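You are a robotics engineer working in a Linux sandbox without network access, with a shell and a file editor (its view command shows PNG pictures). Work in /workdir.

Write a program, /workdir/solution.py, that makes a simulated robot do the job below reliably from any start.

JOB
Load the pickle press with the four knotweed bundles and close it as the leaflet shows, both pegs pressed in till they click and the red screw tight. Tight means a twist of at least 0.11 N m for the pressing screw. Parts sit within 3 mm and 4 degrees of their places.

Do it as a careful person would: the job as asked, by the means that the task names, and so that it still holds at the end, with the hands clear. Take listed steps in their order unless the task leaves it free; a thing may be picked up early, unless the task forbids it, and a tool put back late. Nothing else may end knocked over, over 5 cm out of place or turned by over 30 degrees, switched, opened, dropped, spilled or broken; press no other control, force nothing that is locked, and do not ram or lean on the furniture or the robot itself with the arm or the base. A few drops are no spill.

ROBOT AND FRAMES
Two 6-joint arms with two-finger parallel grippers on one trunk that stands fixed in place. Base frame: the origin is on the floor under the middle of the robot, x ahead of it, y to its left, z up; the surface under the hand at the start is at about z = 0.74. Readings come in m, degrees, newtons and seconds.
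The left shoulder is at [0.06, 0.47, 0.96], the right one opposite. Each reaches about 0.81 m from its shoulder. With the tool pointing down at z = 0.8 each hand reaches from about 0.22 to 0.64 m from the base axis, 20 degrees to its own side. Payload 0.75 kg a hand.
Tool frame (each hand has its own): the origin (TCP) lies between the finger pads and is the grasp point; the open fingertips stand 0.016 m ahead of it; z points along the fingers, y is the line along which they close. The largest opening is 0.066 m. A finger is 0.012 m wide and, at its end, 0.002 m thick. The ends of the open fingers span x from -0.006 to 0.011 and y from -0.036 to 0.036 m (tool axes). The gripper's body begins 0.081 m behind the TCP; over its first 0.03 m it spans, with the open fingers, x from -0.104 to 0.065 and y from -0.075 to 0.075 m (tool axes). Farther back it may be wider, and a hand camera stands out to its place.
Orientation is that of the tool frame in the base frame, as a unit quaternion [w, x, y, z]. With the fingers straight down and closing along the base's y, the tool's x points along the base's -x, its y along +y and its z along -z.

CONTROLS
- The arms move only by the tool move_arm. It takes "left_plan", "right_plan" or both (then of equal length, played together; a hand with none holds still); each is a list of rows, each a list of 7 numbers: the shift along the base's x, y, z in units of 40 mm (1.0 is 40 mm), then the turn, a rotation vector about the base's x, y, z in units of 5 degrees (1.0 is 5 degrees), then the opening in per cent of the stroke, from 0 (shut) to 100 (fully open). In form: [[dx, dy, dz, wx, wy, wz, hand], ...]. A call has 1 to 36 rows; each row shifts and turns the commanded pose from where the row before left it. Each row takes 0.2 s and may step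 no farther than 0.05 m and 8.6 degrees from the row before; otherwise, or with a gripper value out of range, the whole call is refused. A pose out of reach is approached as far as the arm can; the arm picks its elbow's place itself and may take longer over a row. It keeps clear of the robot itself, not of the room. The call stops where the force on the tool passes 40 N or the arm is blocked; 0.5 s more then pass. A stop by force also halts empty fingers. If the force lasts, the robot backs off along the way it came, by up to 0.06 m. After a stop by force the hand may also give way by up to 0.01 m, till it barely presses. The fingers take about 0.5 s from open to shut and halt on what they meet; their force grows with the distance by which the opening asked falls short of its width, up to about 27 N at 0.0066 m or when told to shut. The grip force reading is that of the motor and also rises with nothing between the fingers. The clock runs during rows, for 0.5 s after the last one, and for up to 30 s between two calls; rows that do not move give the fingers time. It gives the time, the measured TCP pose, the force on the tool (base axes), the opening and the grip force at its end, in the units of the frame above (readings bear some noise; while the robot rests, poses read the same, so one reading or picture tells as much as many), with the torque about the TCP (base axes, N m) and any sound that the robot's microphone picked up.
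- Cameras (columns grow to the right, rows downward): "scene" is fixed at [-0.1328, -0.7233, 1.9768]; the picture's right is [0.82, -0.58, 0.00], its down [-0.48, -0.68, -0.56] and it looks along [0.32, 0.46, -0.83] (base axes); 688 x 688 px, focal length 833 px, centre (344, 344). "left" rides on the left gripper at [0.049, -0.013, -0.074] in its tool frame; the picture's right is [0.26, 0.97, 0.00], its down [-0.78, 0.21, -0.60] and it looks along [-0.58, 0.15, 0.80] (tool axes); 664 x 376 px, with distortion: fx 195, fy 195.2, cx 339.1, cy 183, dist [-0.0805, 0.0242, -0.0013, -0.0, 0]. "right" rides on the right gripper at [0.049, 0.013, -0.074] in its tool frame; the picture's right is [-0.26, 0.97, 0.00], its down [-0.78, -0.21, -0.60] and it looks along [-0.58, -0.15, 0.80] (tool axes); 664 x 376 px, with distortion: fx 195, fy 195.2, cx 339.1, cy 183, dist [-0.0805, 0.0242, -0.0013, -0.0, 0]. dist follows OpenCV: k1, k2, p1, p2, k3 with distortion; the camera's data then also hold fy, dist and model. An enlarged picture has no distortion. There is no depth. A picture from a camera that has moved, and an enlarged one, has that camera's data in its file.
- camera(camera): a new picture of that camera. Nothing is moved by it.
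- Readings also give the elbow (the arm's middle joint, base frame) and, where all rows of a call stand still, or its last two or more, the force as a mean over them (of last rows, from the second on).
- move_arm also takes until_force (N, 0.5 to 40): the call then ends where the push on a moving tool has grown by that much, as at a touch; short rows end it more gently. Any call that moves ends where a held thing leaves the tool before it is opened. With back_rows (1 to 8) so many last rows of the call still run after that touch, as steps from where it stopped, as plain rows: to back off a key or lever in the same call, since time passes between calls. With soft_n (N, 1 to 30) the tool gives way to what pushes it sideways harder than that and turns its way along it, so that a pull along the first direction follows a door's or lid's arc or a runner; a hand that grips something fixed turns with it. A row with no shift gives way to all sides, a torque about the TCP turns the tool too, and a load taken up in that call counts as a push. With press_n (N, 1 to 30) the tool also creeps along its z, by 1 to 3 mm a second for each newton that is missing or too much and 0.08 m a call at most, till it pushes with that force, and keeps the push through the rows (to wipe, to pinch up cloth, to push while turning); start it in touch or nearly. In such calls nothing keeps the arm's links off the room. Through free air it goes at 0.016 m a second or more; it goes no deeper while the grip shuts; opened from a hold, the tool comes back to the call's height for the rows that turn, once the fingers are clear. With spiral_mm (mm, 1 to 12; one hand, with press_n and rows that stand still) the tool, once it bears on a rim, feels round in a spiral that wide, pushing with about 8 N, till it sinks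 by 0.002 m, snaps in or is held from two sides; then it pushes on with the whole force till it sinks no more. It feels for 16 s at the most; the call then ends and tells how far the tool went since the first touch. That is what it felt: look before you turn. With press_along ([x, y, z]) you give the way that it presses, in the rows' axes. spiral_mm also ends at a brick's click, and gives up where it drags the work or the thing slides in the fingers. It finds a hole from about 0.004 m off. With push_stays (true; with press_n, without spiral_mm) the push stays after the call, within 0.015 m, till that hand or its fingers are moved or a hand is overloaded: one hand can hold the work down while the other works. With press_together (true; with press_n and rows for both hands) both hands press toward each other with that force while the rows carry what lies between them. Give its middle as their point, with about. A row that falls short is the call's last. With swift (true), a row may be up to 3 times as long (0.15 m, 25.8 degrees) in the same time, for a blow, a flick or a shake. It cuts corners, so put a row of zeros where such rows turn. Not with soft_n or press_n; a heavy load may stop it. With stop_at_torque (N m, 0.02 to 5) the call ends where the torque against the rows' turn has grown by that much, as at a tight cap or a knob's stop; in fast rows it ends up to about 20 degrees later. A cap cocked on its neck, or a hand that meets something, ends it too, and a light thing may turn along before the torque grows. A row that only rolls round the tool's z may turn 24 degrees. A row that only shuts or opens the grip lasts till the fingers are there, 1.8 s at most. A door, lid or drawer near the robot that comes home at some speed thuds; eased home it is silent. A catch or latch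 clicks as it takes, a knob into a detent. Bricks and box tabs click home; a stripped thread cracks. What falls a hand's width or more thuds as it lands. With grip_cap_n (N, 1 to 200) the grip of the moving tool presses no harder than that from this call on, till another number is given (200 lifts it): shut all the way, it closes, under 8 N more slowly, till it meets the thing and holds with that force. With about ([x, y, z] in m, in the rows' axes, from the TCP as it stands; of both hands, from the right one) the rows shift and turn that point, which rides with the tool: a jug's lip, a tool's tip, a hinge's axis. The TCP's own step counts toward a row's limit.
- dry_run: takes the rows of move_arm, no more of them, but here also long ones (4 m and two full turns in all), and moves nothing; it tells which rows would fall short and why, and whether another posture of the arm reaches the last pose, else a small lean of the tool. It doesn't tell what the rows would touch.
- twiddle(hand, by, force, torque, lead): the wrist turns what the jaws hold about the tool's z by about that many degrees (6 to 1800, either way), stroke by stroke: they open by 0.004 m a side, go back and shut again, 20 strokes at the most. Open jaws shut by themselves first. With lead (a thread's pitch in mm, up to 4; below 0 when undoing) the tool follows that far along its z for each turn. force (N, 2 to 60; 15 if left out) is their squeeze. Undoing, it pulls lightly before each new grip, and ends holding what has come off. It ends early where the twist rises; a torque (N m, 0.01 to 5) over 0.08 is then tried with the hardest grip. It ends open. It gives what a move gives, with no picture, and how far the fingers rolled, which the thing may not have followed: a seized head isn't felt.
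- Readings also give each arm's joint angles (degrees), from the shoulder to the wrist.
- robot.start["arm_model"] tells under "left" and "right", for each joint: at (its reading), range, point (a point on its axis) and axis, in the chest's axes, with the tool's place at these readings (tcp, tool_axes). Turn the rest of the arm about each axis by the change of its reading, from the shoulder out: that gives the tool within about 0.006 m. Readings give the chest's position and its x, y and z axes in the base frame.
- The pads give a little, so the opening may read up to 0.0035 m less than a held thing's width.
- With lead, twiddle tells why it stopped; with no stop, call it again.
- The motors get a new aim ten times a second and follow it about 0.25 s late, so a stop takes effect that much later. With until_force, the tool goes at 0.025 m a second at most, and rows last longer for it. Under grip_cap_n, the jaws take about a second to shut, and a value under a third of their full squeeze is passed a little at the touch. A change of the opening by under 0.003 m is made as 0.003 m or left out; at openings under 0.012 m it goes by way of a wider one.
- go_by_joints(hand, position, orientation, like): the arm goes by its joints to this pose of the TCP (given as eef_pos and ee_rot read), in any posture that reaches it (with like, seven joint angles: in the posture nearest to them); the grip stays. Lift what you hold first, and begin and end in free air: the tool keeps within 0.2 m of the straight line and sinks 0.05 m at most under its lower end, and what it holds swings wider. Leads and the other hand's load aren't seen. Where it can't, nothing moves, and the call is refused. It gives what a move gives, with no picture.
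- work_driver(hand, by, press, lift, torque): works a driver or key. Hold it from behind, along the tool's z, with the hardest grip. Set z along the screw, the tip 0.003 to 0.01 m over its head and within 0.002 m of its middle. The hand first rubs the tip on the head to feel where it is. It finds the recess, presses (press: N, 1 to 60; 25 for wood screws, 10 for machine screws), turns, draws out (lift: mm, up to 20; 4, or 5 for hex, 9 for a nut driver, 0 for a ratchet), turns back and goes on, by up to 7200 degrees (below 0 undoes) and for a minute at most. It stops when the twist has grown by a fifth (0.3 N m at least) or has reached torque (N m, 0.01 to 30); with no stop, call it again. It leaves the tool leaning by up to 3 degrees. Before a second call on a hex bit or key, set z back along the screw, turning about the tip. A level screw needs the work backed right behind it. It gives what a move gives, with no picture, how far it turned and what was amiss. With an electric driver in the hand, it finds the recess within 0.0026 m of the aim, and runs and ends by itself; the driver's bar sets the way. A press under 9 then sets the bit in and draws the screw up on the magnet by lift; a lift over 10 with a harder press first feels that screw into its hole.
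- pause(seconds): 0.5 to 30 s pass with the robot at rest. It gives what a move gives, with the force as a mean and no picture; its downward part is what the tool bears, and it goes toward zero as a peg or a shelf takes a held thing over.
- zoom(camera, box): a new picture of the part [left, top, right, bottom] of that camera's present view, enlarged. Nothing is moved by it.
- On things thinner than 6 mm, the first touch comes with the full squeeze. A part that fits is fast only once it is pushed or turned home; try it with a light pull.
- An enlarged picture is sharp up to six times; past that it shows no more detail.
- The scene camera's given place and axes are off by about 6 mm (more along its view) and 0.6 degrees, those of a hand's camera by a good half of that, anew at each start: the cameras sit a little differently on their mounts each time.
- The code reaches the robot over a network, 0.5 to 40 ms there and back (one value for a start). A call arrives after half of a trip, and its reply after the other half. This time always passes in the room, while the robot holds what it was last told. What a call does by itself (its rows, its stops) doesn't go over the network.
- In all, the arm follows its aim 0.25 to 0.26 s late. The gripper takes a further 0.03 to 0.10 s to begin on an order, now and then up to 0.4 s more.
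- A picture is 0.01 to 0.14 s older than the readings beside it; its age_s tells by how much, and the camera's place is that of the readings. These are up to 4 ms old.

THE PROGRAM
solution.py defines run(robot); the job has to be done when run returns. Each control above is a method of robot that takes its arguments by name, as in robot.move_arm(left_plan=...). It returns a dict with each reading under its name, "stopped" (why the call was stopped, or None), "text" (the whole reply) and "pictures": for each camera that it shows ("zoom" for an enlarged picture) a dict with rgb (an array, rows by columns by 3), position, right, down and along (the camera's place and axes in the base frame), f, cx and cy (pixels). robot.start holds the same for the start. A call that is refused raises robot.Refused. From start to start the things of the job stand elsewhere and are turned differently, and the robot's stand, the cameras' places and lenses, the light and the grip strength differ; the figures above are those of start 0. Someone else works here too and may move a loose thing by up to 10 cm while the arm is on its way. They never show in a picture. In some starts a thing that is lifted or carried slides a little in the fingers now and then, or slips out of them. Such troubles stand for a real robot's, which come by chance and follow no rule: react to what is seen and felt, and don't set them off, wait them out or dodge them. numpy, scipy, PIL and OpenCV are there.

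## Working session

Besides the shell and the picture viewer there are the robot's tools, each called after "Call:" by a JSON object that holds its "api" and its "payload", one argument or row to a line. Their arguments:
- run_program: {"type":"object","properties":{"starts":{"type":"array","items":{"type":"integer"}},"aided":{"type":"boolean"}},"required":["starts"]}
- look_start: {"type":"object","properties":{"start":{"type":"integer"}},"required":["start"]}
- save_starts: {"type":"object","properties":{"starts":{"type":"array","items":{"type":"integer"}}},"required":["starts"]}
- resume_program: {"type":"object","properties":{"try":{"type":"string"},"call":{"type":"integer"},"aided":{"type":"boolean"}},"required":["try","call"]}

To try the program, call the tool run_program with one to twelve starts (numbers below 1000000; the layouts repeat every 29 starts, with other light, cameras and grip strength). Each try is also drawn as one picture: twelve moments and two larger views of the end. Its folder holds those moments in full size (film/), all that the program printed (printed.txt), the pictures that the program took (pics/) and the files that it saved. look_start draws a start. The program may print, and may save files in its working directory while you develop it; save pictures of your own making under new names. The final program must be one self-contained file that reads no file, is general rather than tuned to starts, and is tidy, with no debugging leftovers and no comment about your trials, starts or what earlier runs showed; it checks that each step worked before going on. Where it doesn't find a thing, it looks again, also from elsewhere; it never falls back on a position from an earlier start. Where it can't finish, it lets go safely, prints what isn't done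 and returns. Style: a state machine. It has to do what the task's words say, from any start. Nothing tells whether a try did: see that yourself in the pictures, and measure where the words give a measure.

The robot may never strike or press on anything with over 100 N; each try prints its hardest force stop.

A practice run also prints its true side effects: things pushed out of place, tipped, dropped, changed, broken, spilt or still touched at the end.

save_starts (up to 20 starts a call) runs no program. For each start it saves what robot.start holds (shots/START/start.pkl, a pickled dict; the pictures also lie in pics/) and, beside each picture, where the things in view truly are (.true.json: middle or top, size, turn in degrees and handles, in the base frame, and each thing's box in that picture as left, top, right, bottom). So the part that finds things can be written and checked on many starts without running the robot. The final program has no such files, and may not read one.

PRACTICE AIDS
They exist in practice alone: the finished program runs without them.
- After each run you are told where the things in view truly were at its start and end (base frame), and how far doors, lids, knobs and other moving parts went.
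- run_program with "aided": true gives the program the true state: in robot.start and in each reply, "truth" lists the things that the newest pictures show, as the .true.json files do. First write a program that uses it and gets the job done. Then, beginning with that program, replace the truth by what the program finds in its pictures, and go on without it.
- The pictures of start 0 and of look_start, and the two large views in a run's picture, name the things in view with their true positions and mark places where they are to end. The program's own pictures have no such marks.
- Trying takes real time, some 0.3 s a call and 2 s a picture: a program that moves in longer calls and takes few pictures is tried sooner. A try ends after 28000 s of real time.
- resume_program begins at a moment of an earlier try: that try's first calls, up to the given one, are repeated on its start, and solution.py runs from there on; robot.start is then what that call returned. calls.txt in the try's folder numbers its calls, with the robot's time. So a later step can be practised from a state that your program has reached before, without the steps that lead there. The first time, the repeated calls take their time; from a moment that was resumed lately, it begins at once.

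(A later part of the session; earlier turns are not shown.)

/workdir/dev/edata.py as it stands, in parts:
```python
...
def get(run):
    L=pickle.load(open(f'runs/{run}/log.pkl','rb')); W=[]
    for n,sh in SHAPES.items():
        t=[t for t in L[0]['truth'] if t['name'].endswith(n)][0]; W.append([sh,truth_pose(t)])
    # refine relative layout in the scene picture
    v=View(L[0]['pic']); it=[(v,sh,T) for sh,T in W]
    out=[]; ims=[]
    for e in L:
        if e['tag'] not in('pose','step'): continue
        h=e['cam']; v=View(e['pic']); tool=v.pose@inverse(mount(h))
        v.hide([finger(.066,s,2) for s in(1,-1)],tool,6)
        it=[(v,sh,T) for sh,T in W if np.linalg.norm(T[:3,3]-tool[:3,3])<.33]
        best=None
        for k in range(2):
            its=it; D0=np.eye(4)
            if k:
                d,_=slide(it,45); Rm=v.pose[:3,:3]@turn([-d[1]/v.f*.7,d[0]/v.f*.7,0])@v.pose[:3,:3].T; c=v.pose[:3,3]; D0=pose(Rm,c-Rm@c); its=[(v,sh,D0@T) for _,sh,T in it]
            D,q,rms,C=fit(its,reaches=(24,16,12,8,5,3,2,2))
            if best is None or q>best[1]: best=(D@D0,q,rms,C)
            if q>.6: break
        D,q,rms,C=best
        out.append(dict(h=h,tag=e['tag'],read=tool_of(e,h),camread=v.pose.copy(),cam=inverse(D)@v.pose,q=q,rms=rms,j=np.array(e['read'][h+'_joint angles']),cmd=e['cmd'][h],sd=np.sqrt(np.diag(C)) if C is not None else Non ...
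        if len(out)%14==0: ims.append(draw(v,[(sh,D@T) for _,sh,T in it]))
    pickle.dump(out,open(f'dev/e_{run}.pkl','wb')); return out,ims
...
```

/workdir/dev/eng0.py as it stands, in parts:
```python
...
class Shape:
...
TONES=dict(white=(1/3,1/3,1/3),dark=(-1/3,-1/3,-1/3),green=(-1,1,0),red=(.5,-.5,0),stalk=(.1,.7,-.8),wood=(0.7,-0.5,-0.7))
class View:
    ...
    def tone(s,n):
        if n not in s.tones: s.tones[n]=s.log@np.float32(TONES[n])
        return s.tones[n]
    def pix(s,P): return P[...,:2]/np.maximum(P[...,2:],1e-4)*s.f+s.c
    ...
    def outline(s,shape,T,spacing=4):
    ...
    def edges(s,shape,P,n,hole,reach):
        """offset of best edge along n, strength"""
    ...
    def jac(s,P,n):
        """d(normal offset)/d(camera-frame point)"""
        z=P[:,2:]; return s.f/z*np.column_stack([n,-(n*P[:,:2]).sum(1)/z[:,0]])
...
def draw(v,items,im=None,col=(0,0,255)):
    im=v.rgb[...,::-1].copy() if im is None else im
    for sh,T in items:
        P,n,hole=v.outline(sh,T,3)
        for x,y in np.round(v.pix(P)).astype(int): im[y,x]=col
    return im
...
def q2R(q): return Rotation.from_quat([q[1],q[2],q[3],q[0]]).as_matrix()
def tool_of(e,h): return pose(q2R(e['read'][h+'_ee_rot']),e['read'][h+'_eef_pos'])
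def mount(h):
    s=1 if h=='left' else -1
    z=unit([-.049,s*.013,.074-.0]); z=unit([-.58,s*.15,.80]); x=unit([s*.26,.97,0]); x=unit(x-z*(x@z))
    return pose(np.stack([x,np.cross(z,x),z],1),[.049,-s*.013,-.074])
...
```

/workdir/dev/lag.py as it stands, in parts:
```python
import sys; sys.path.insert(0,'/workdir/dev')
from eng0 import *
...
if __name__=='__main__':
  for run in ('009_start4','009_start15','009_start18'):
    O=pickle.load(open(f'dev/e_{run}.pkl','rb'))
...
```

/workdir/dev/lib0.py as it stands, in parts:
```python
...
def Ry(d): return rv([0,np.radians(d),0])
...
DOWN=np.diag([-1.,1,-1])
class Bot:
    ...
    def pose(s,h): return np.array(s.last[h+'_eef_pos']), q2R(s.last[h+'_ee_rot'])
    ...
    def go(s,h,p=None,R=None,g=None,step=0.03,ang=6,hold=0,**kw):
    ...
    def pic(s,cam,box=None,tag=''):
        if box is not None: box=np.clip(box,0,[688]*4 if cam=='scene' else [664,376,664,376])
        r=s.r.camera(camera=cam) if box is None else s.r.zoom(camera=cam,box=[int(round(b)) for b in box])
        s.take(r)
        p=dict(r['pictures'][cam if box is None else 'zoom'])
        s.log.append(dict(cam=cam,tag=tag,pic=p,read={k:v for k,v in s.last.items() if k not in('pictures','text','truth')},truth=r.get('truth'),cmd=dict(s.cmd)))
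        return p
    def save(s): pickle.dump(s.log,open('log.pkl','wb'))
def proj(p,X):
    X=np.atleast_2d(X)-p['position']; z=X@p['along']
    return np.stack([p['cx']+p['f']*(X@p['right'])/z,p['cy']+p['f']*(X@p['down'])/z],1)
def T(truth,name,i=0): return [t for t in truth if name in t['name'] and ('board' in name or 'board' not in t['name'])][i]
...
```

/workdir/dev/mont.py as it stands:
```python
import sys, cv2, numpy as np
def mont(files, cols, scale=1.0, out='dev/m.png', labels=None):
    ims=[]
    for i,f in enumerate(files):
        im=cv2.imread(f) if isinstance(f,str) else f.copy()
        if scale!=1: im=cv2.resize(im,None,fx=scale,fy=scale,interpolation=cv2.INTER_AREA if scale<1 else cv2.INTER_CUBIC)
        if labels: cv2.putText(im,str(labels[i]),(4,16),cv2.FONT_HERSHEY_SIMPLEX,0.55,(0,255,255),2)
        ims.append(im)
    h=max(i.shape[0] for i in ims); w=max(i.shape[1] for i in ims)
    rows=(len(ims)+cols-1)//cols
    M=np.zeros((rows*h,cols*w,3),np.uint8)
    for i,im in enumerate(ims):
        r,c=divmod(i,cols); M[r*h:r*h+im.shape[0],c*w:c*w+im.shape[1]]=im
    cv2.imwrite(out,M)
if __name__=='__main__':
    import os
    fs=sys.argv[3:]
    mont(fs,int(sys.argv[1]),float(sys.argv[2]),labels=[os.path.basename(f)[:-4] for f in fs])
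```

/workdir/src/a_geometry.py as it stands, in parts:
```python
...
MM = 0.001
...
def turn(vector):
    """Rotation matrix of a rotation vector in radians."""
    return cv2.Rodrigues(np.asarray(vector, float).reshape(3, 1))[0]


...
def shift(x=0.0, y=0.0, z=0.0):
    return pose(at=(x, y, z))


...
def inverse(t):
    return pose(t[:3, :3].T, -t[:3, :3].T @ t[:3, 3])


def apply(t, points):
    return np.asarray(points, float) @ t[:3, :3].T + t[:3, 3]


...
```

```bash
cd /workdir; cat > dev/fingerfit.py <<'E'
import sys; sys.path.insert(0,'/workdir/dev')
from eng0 import *
import pickle
from mont import mont
np.set_printoptions(precision=2,suppress=True,linewidth=170)
TONES['dark']=(-1/3,-1/3,-1/3)
def fshape(w,x0=-4.5,x1=7.5,t0=2,a0=.25,a1=.35,ts=.28,y0=0,ys=0):
    S=[]
    for side in(1,-1):
        pts=[]
        for s in(0,60):
            pts+=[[x,side*(w*500+y),16-s] for x in(x0-a0*s,x1+a1*s) for y in(y0+ys*s,y0+t0+ts*s)]
        S.append(np.array(pts)*MM)
    return Shape('dark',S)
def undist(p):
    K=np.array([[p['f'],0,p['cx']-.5],[0,p['fy'],p['cy']-.5],[0,0,1]]); f=400; K2=np.array([[f,0,331.5],[0,f,187.5],[0,0,1]])
    m=cv2.initUndistortRectifyMap(K,np.array(p['dist']),None,K2,(664,376),cv2.CV_32FC1)
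    return dict(p,rgb=cv2.remap(p['rgb'],*m,cv2.INTER_CUBIC),f=f,cx=332,cy=188)
cams=[]
for run in ('009_start4','009_start15','009_start18'):
    L=pickle.load(open(f'runs/{run}/log.pkl','rb'))
    for h in('left','right'):
        es=[e for e in L if e['tag']=='fingers' and e['cam']==h][1::2]
        cams.append(dict(h=h,obs=[(View(e['pic'],mount(h)),e['read'][h+'_width']) for e in es],D=np.eye(4)))
        M=inverse(tool_of(es[0],h))@View(es[0]['pic']).pose; print(h,M[:3,3]*1000,M[:3,2]*100,M[:3,0]*100,[w for _,w in cams[-1]['obs']])
for s in range(40):
    d=pickle.load(open(f'shots/{s}/start.pkl','rb'))
    for h in('left','right'): cams.append(dict(h=h,obs=[(View(undist(d['pictures'][h]),mount(h)),.066)],D=np.eye(4)))
par=dict(x0=-4.5,x1=7.5,t0=2,a0=.25,a1=.35,ts=.28,y0=0,ys=0); step=dict(x0=.2,x1=.2,t0=.2,a0=.005,a1=.005,ts=.005,y0=.2,ys=.005)
def samples(v,w,D,p,sp=4):
    sh=fshape(w,**p); P,n,hole=v.outline(sh,D,sp); X=apply(inverse(D)@v.pose,P); ok=X[:,2]>-.016
    return sh,P[ok],n[ok],hole[ok]
for c in cams:
    v,w=c['obs'][0]; sh=fshape(w,**par); best=None
    F=cv2.GaussianBlur(v.tone('dark'),(0,0),2); gx,gy=cv2.Sobel(F,-1,1,0)/2,cv2.Sobel(F,-1,0,1)/2; m=np.hypot(gx,gy)+.08; gx/=m; gy/=m
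    _,P,n,_=samples(v,w,np.eye(4),par,8); g=np.arange(-10,10.1,1)*MM; d=np.stack(np.meshgrid(g,g,g),-1).reshape(-1,3)
    uv=np.round(v.pix(P[None]+d[:,None])).astype(int); uv=np.clip(uv,0,[v.w-1,v.h-1])
    S=(np.maximum(-(gx[uv[...,1],uv[...,0]]*n[:,0]+gy[uv[...,1],uv[...,0]]*n[:,1]),0)**3).sum(1)
    c['D']=shift(*(v.pose[:3,:3]@d[S.argmax()])); c['x']=np.r_[c['D'][:3,3],0,0,0]
for it,reach in enumerate((14,10,8,6,5,4,3,3,2,2)):
    n=len(par); N=n+6*len(cams); H=np.zeros((N,N)); b=np.zeros(N)
    for i,c in enumerate(cams):
        idx=np.r_[np.arange(n),n+6*i+np.arange(6)]; qs=[]
        for v,w in c['obs']:
            sh,P,nn,hole=samples(v,w,c['D'],par); off,st=v.edges(sh,P,nn,hole,reach); uv=v.pix(P); J=np.zeros((len(P),n+6))
            for j,k in enumerate(par):
                _,P2,n2,_=samples(v,w,c['D'],{**par,k:par[k]+step[k]},2); uv2=v.pix(P2)
                d=np.linalg.norm(uv[:,None]-uv2[None],axis=2)+9*(nn@n2.T<.95); m=d.argmin(1); J[:,j]=((uv2[m]-uv)*nn).sum(1)*(d.min(1)<4)
            g=v.jac(P,nn)@v.pose[:3,:3].T; X=apply(v.pose,P)-v.pose[:3,3]; J[:,n:]=np.column_stack([g,np.cross(X,g)])
            ww=np.clip(st/.12,0,1)/(1+(off/max(reach/2,1))**2)**2/8
            H[np.ix_(idx,idx)]+=J.T@(J*ww[:,None]); b[idx]+=J.T@(ww*off); qs.append(np.mean((abs(off)<1.2)&(st>.04)))
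        W0=1/np.r_[[.0035]*3,[.006]*3]**2; k=idx[n:]; H[k,k]+=W0; b[k]-=W0*c['x']; c['q']=np.mean(qs)
    H[np.arange(n),np.arange(n)]+=.02; x=np.linalg.solve(H,b)
    for j,k in enumerate(par): par[k]+=x[j]*step[k]
    for i,c in enumerate(cams):
        c['x']+=x[n+6*i:n+6*i+6]; R=turn(c['x'][3:]); o=mount(c['h'])[:3,3]; c['D']=pose(R,o+c['x'][:3]-R@o)
print({k:round(float(v),3) for k,v in par.items()})
X=np.array([c['x'] for c in cams])*np.r_[[1000]*3,[57.3]*3]; q=np.array([c['q'] for c in cams]); print(q, X[:6], X[q>.7].mean(0),X[q>.7].std(0))
mont([draw(v,[(fshape(w,**par),cams[i]['D'])]) for i in(0,3) for v,w in cams[i]['obs'][:3]],3,.9)
E
python3 dev/fingerfit.py
```

```text
left [ 48.2  -13.46 -73.78] [-57.76  15.04  80.23] [25.39 96.72  0.15] [0.0659, 0.0, 0.0331, 0.0659]
right [ 48.25  13.5  -74.05] [-57.77 -15.42  80.16] [-25.72  96.64   0.05] [0.0659, 0.0, 0.0331, 0.0659]
left [ 48.5  -12.51 -73.75] [-57.85  15.11  80.15] [25.56 96.68  0.23] [0.0661, 0.0, 0.033, 0.0661]
right [ 49.2   12.85 -74.37] [-57.9  -15.45  80.05] [-25.63  96.66   0.12] [0.0661, 0.0, 0.033, 0.0661]
left [ 48.43 -13.26 -73.93] [-57.75  15.24  80.21] [25.53 96.69  0.01] [0.0661, 0.0, 0.0329, 0.0661]
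right [ 48.4   13.45 -74.32] [-57.74 -15.46  80.17] [-25.64  96.66   0.18] [0.0661, 0.0, 0.0329, 0.0661]
{'x0': -4.093, 'x1': 8.937, 't0': 1.45, 'a0': 0.31, 'a1': 0.211, 'ts': 0.419, 'y0': 0.65, 'ys': 0.078}
[0.62 0.63 0.65 0.65 0.29 0.63 0.84 0.39 0.87 0.84 0.46 0.86 0.84 0.74 0.87 0.83 0.47 0.85 0.8  0.86 0.49 0.83 0.47 0.85 0.84 0.57 0.45 0.34 0.47 0.38 0.85 0.86 0.85
 0.52 0.86 0.84 0.85 0.82 0.85 0.85 0.74 0.86 0.47 0.82 0.73 0.86 0.72 0.83 0.8  0.46 0.84 0.72 0.73 0.83 0.56 0.87 0.81 0.82 0.84 0.82 0.5  0.85 0.36 0.81 0.42 0.83
 0.37 0.85 0.86 0.87 0.84 0.87 0.83 0.83 0.85 0.85 0.39 0.71 0.8  0.86 0.45 0.67 0.46 0.87 0.45 0.87] [[-4.28  2.16 -7.44 -0.19 -0.07  0.49]
 [-4.89  2.01 -0.65 -0.   -0.19 -0.39]
 [-0.86 -2.65 -0.41  0.03 -0.07  0.19]
 [-3.78 -0.43 -3.47  0.31 -0.08 -0.37]
 [ 0.39  2.85  5.04 -0.57  0.03  0.68]
 [-1.56 -0.16 -2.27  0.16 -0.08 -0.08]] [-0.6   0.07 -3.12  0.03 -0.03 -0.06] [2.49 2.19 2.57 0.14 0.09 0.2 ]
```

View /workdir/dev/m.png

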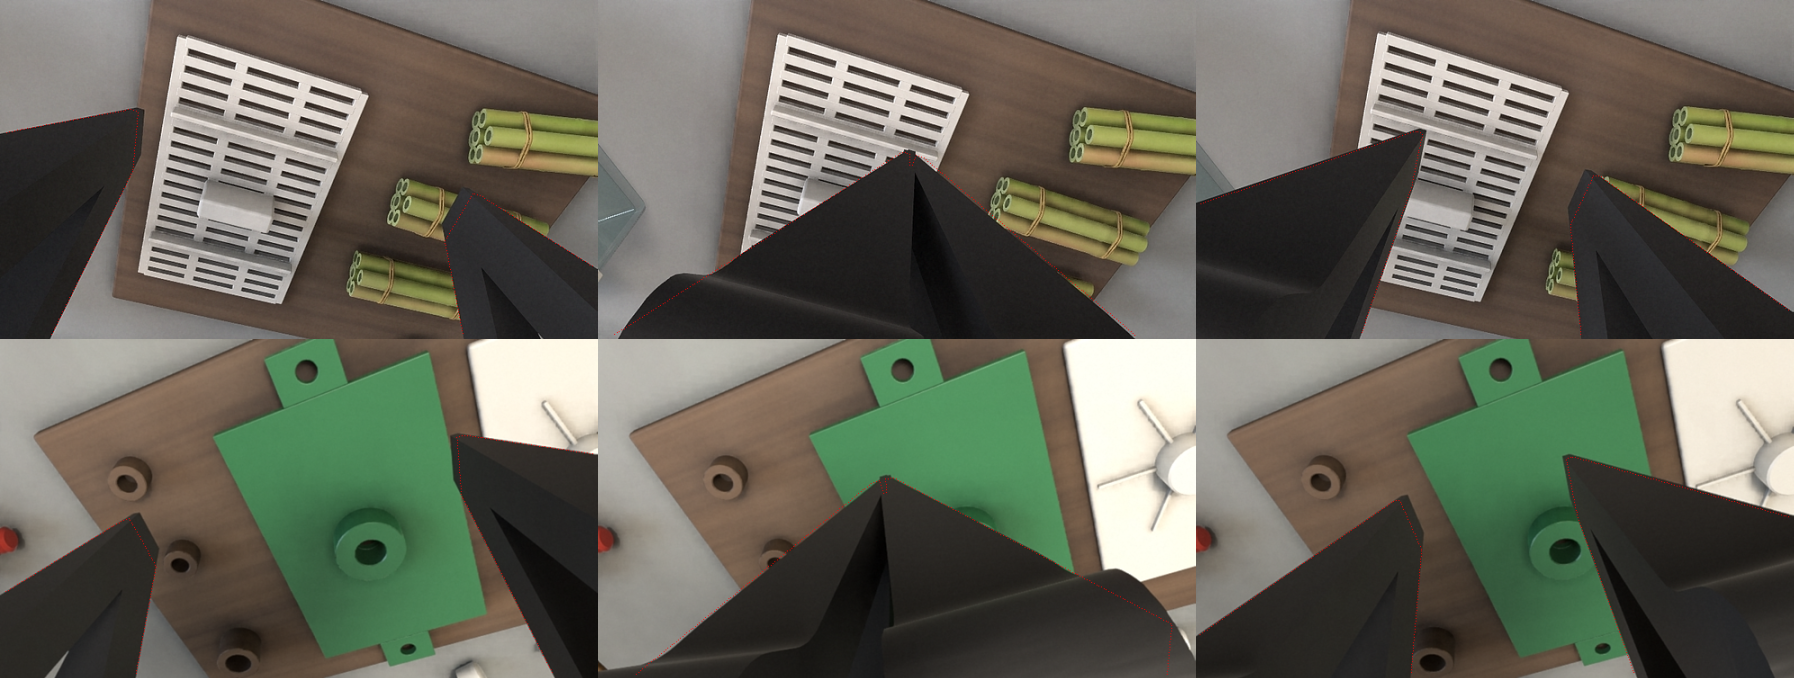

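```bash
cd /workdir; sed -i 's/^par=dict(x0=-4.5,x1=7.5,t0=2,a0=.25,a1=.35,ts=.28,y0=0,ys=0)/par=dict(x0=-3.5,x1=8.5,t0=1.5,a0=.28,a1=.28,ts=.3,y0=-.5,ys=0.05)/; s/enumerate((14,10,8,6,5,4,3,3,2,2))/enumerate((14,14,12,12,10,10,8,8,6,6,5,4,3,3,2,2))/; s/ok=X\[:,2\]>-.016/ok=X[:,2]>-.012/' dev/fingerfit.py
sed -i 's/^mont(.*/mont([draw(v,[(fshape(w,**par),cams[i]["D"])])[90:270,110:560] for i in(0,3) for v,w in cams[i]["obs"][:3]],2,2)/' dev/fingerfit.py; python3 dev/fingerfit.py | tail -n +7
```

```text
{'x0': -2.122, 'x1': 7.718, 't0': 1.619, 'a0': 0.32, 'a1': 0.218, 'ts': 0.399, 'y0': 0.019, 'ys': 0.083}
[0.75 0.77 0.76 0.75 0.74 0.69 0.99 0.95 1.   0.94 0.96 1.   0.99 0.96 1.   0.98 1.   1.   0.9  0.99 0.97 0.97 0.99 0.99 0.99 1.   0.97 1.   0.98 0.98 0.98 1.   0.92
 0.97 1.   1.   0.98 0.95 1.   0.99 0.91 0.88 0.7  0.95 0.99 1.   1.   0.97 0.87 0.98 0.98 0.95 0.97 0.98 0.94 1.   0.94 1.   0.98 0.95 1.   1.   0.99 0.9  0.9  0.97
 1.   1.   1.   0.99 0.96 1.   0.95 0.95 0.98 0.98 0.96 0.99 0.98 1.   0.95 0.88 0.96 1.   0.95 0.93] [[-4.37  1.93 -3.65 -0.15 -0.07  0.32]
 [-5.04  2.19  3.2  -0.03 -0.14 -0.28]
 [-0.98 -2.69  3.43  0.1   0.01  0.14]
 [-3.97 -0.47  0.22  0.19  0.06 -0.32]
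 [ 4.58 -2.42 -7.91 -0.26  0.07  0.53]
 [-1.72 -0.19  1.52  0.05  0.02 -0.03]] [-0.01 -0.21 -0.14  0.01 -0.   -0.03] [2.91 2.29 2.98 0.1  0.06 0.17]
```

View /workdir/dev/m.png

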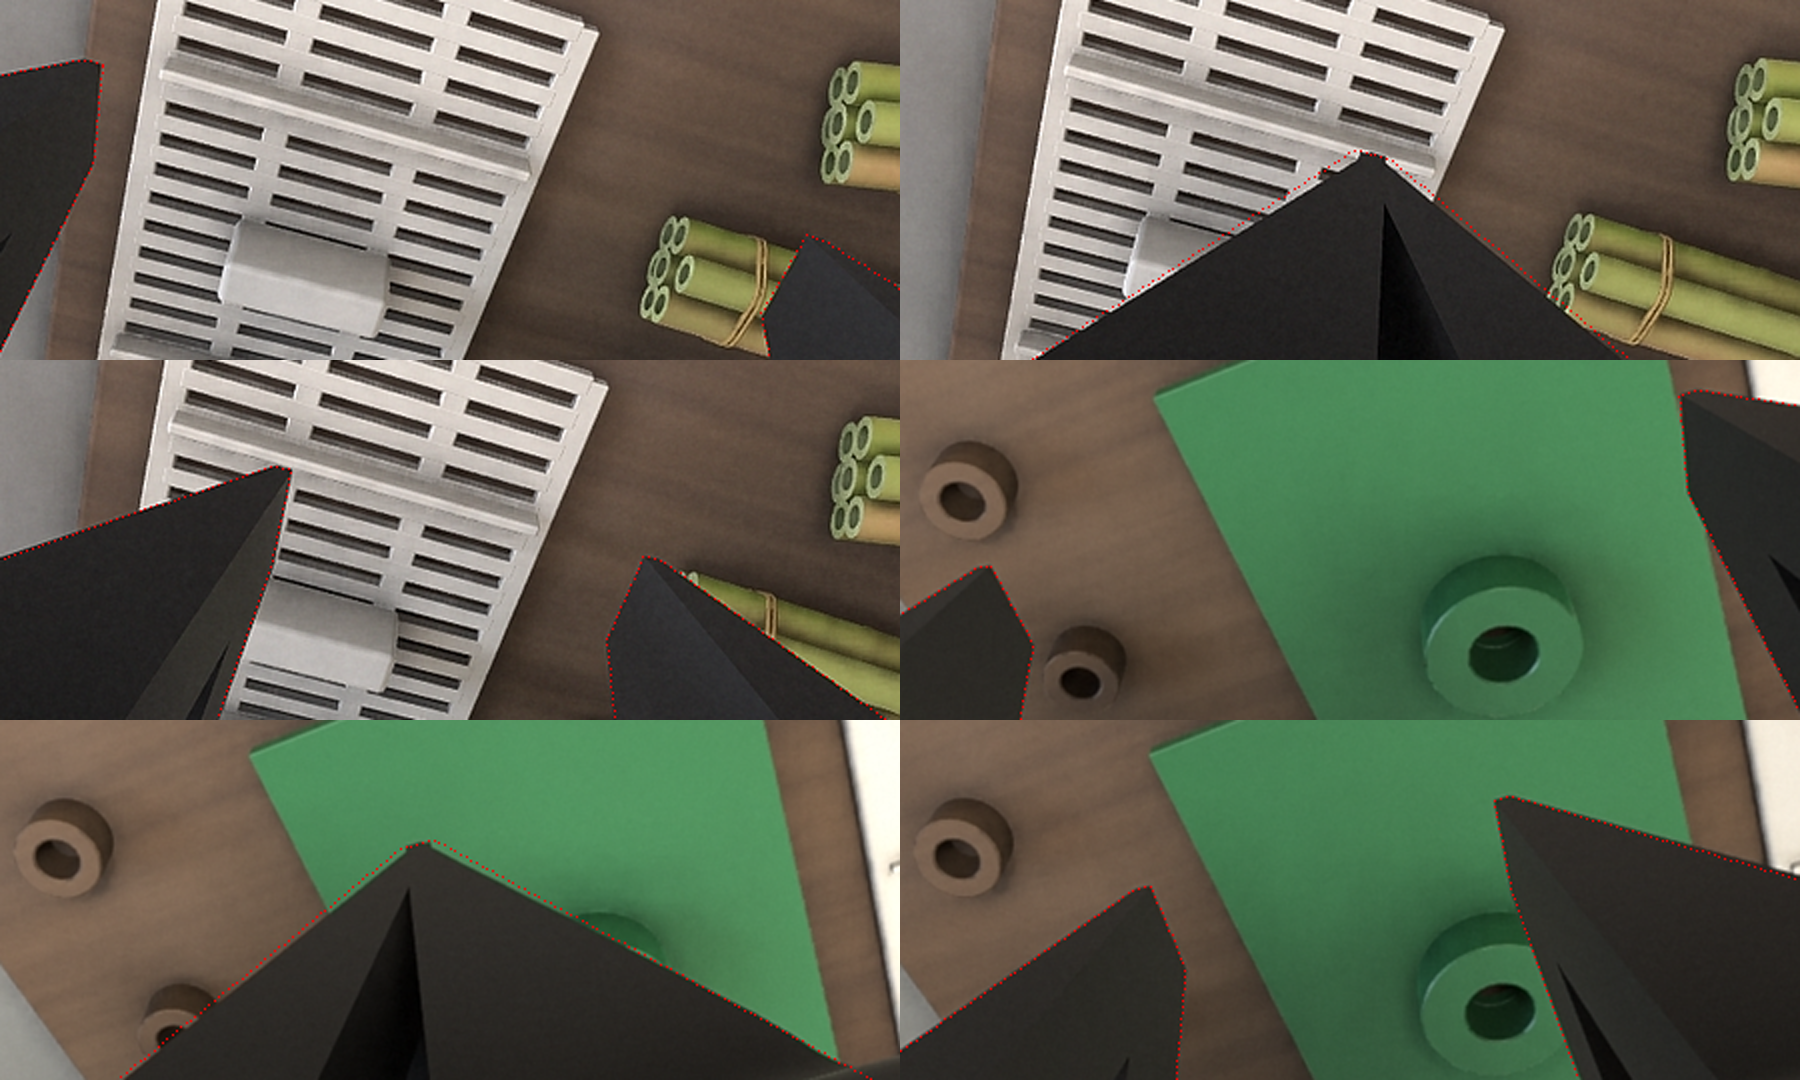

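```bash
cd /workdir
python3 - <<'E'
import sys; sys.path.insert(0,'/workdir/dev')
from eng0 import *
import pickle
np.set_printoptions(precision=2,suppress=True,linewidth=170)
for h in('left','right'):
    A=[]
    for s in range(40):
        d=pickle.load(open(f'shots/{s}/start.pkl','rb')); M=inverse(pose(q2R(d[h+'_ee_rot']),d[h+'_eef_pos']))@View(d['pictures'][h]).pose; A.append(np.r_[M[:3,3]*1000,M[:3,2]*100,M[:3,0]*100])
    print(np.mean(A,0),np.std(A,0))
E
cat > solution.py <<'E'
import sys; sys.path.insert(0,'/workdir/dev')
from lib0 import *
def run(robot):
    b=Bot(robot); tr=b.truth
    t=T(tr,'leaflet'); c=np.array(t['centre'])
    b.go('right',[0.15,-0.30,1.0],DOWN)
    b.go('left',[c[0]-.17,c[1]-0.02,0.97],Ry(-15)@DOWN,hold=2)
    p=b.pic('left',[0,0,664,376]); 
    for X,s in ((c+[0.0,-.05,.04],58),(c+[-.075,.1,-.095],58),(c+[0,0,.0],150)):
        u=proj(dict(p,f=195,cx=339,cy=183),X)[0]; b.pic('left',[u[0]-s,u[1]-s*.56,u[0]+s,u[1]+s*.56])
    b.save()
E
```

```text
[ 48.47 -13.   -73.94 -57.63  15.31  80.28  25.67  96.65  -0.01] [0.5  0.49 0.16 0.09 0.1  0.07 0.11 0.03 0.09]
[ 48.45  13.02 -74.25 -57.67 -15.33  80.24 -25.62  96.66   0.05] [0.6  0.56 0.28 0.11 0.12 0.08 0.12 0.03 0.12]
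```

Call:
{"api": "run_program", "payload": {
  "starts": [14],
  "aided": true
}}

```text
start 14: the program ran to its end; ended at 5 s after 6 calls; force stops 0; side effects: none; picture: runs/010_start14/film.png
truly, at the start (base frame, m): pickle press tub middle [0.365, 0.089, 0.773], turned -149.0 degrees; drain grid middle [0.36, 0.266, 0.761], turned 0.0 degrees; knotweed bundle middle [0.451, 0.529, 0.754], turned 43.0 degrees; knotweed bundle middle [0.333, 0.393, 0.762], turned -2.0 degrees; knotweed bundle middle [0.387, 0.389, 0.762], turned 1.0 degrees; knotweed bundle middle [0.494, 0.401, 0.759], turned 132.0 degrees; pressing plate middle [0.363, -0.135, 0.758], turned 0.0 degrees; pickle press lid middle [0.362, -0.255, 0.761], turned 0.0 degrees; locking peg middle [0.273, -0.037, 0.75], turned -87.0 degrees; locking peg middle [0.614, -0.329, 0.75], turned -44.0 degrees; pressing screw middle [0.418, -0.443, 0.753], turned 28.0 degrees; knotweed bundle board middle [0.36, 0.328, 0.744], turned -90.0 degrees; pickle press board middle [0.362, -0.239, 0.754], turned -90.0 degrees; pickle press leaflet middle [0.631, 0.061, 0.873], turned -91.0 degrees
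truly, at the end (base frame, m): pickle press tub middle [0.365, 0.089, 0.773], turned -149.0 degrees; drain grid middle [0.36, 0.266, 0.761], turned 0.0 degrees; knotweed bundle middle [0.451, 0.529, 0.754], turned 43.0 degrees; knotweed bundle middle [0.333, 0.393, 0.762], turned -2.0 degrees; knotweed bundle middle [0.387, 0.389, 0.762], turned 1.0 degrees; knotweed bundle middle [0.494, 0.401, 0.759], turned 132.0 degrees; pressing plate middle [0.363, -0.135, 0.758], turned 0.0 degrees; pickle press lid middle [0.362, -0.255, 0.761], turned 0.0 degrees; locking peg middle [0.273, -0.037, 0.75], turned -87.0 degrees; locking peg middle [0.614, -0.329, 0.75], turned -44.0 degrees; pressing screw middle [0.418, -0.443, 0.753], turned 28.0 degrees; pickle press leaflet middle [0.631, 0.061, 0.873], turned -91.0 degrees; pickle press board middle [0.362, -0.239, 0.754], turned -90.0 degrees; knotweed bundle board middle [0.36, 0.328, 0.744], turned -90.0 degrees
```

```bash
cd /workdir; d=$(ls -d runs/* | tail -1); python3 dev/mont.py 2 1.3 $(ls $d/pics/*.png | tail -4)
```

```text
(no output)
```

View /workdir/dev/m.png

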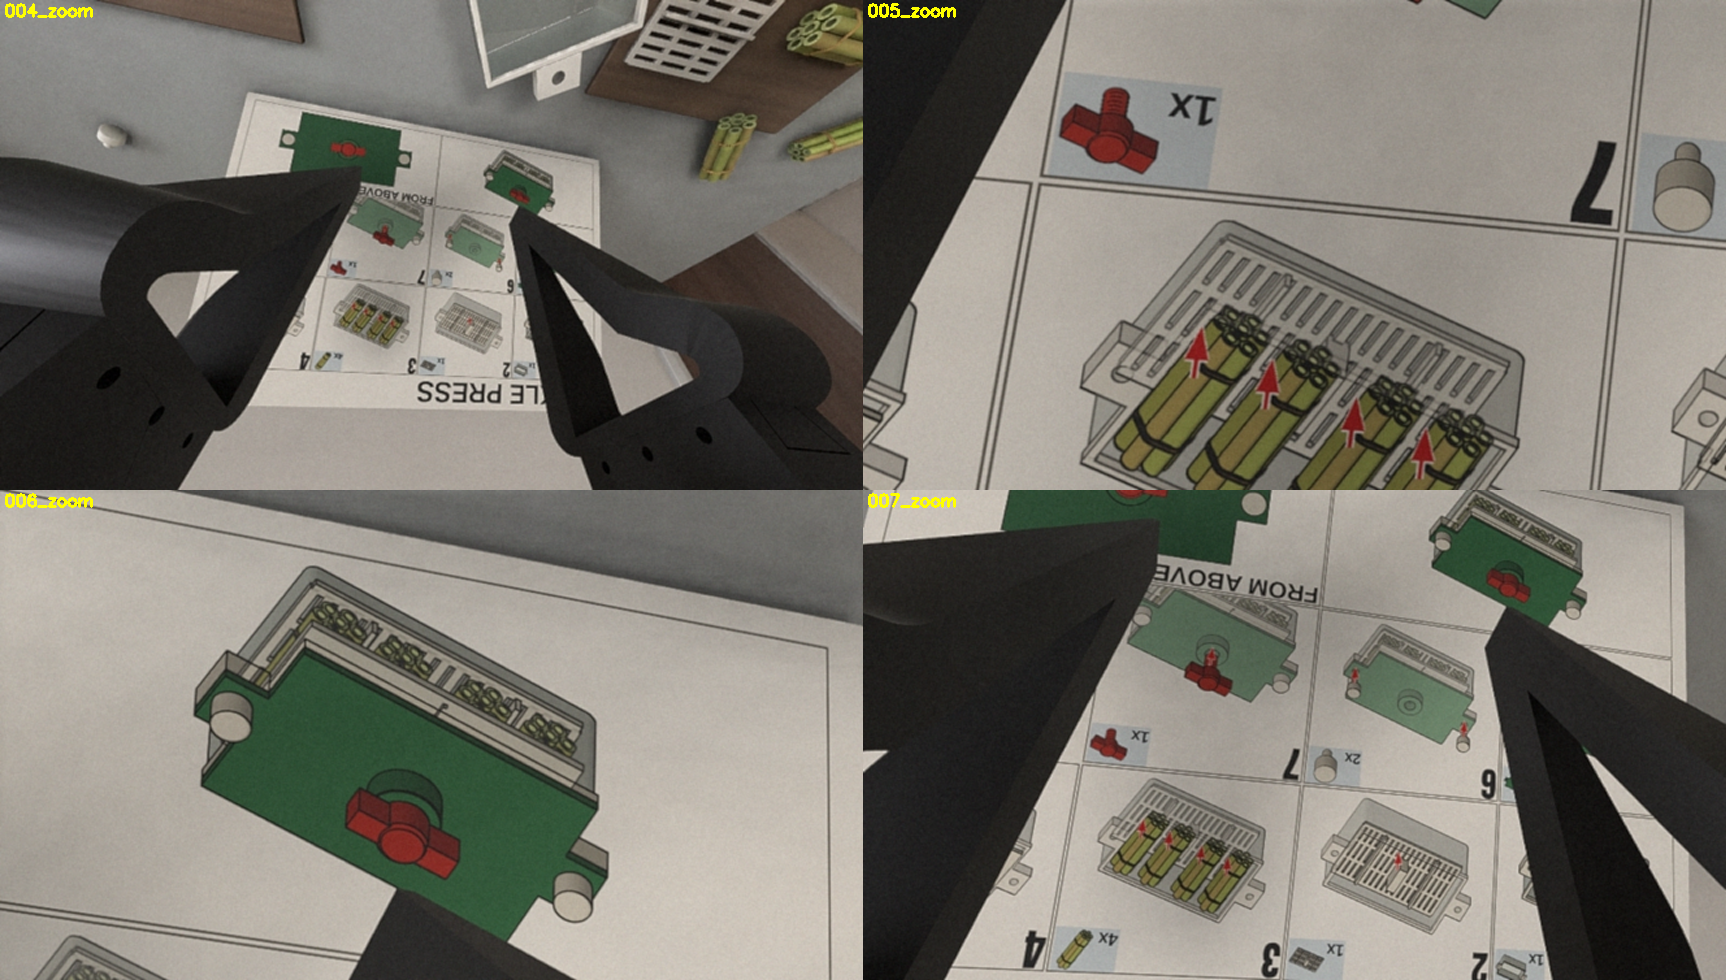

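```bash
cd /workdir && ls -la . dev src runs | head -100
```

```text
.:
total 40
drwxr-xr-x  8 agent agent 4096 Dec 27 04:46 .
drwxr-xr-x 22 root  root  4096 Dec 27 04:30 ..
drwxr-xr-x  3 agent agent 4096 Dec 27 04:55 dev
drwxr-xr-x  2 agent agent 4096 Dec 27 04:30 pics
drwxr-xr-x 12 agent agent 4096 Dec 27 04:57 runs
drwxr-xr-x 42 agent agent 4096 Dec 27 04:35 shots
-rw-r--r--  1 agent agent  492 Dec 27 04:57 solution.py
drwxr-xr-x  2 agent agent 4096 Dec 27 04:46 src
drwxr-xr-x  3 agent agent 4096 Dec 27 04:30 start0

dev:
total 4632
drwxr-xr-x 3 agent agent    4096 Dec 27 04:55 .
drwxr-xr-x 8 agent agent    4096 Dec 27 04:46 ..
drwxr-xr-x 2 agent agent    4096 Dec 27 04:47 __pycache__
-rw-r--r-- 1 agent agent  107272 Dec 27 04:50 e_009_start15.pkl
-rw-r--r-- 1 agent agent  107272 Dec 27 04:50 e_009_start18.pkl
-rw-r--r-- 1 agent agent  107272 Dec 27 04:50 e_009_start4.pkl
-rw-r--r-- 1 agent agent    1916 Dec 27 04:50 edata.py
-rw-r--r-- 1 agent agent    2423 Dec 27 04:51 emodel.py
-rw-r--r-- 1 agent agent    8920 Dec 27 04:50 eng0.py
-rw-r--r-- 1 agent agent    3945 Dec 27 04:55 fingerfit.py
-rw-r--r-- 1 agent agent    1299 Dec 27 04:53 lag.py
-rw-r--r-- 1 agent agent    2930 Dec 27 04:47 lib0.py
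-rw-r--r-- 1 agent agent 2473161 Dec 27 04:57 m.png
-rw-r--r-- 1 agent agent 1877260 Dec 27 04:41 m1.png
-rw-r--r-- 1 agent agent     870 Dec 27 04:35 mont.py
-rw-r--r-- 1 agent agent    1705 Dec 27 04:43 rect.py
-rw-r--r-- 1 agent agent    2328 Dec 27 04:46 shapefit.py

runs:
total 48
drwxr-xr-x 12 agent agent 4096 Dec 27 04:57 .
drwxr-xr-x  8 agent agent 4096 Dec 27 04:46 ..
drwxr-xr-x  4 agent agent 4096 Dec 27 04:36 003_start8
drwxr-xr-x  3 agent agent 4096 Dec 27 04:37 004_start8
drwxr-xr-x  4 agent agent 4096 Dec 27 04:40 005_start8
drwxr-xr-x  4 agent agent 4096 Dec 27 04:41 006_start29
drwxr-xr-x  4 agent agent 4096 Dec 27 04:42 007_start11
drwxr-xr-x  4 agent agent 4096 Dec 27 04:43 008_start11
drwxr-xr-x  4 agent agent 4096 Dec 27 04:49 009_start15
drwxr-xr-x  4 agent agent 4096 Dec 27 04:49 009_start18
drwxr-xr-x  4 agent agent 4096 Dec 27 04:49 009_start4
drwxr-xr-x  4 agent agent 4096 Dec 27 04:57 010_start14

src:
total 12
drwxr-xr-x 2 agent agent 4096 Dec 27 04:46 .
drwxr-xr-x 8 agent agent 4096 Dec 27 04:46 ..
-rw-r--r-- 1 agent agent 1864 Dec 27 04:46 a_geometry.py
```

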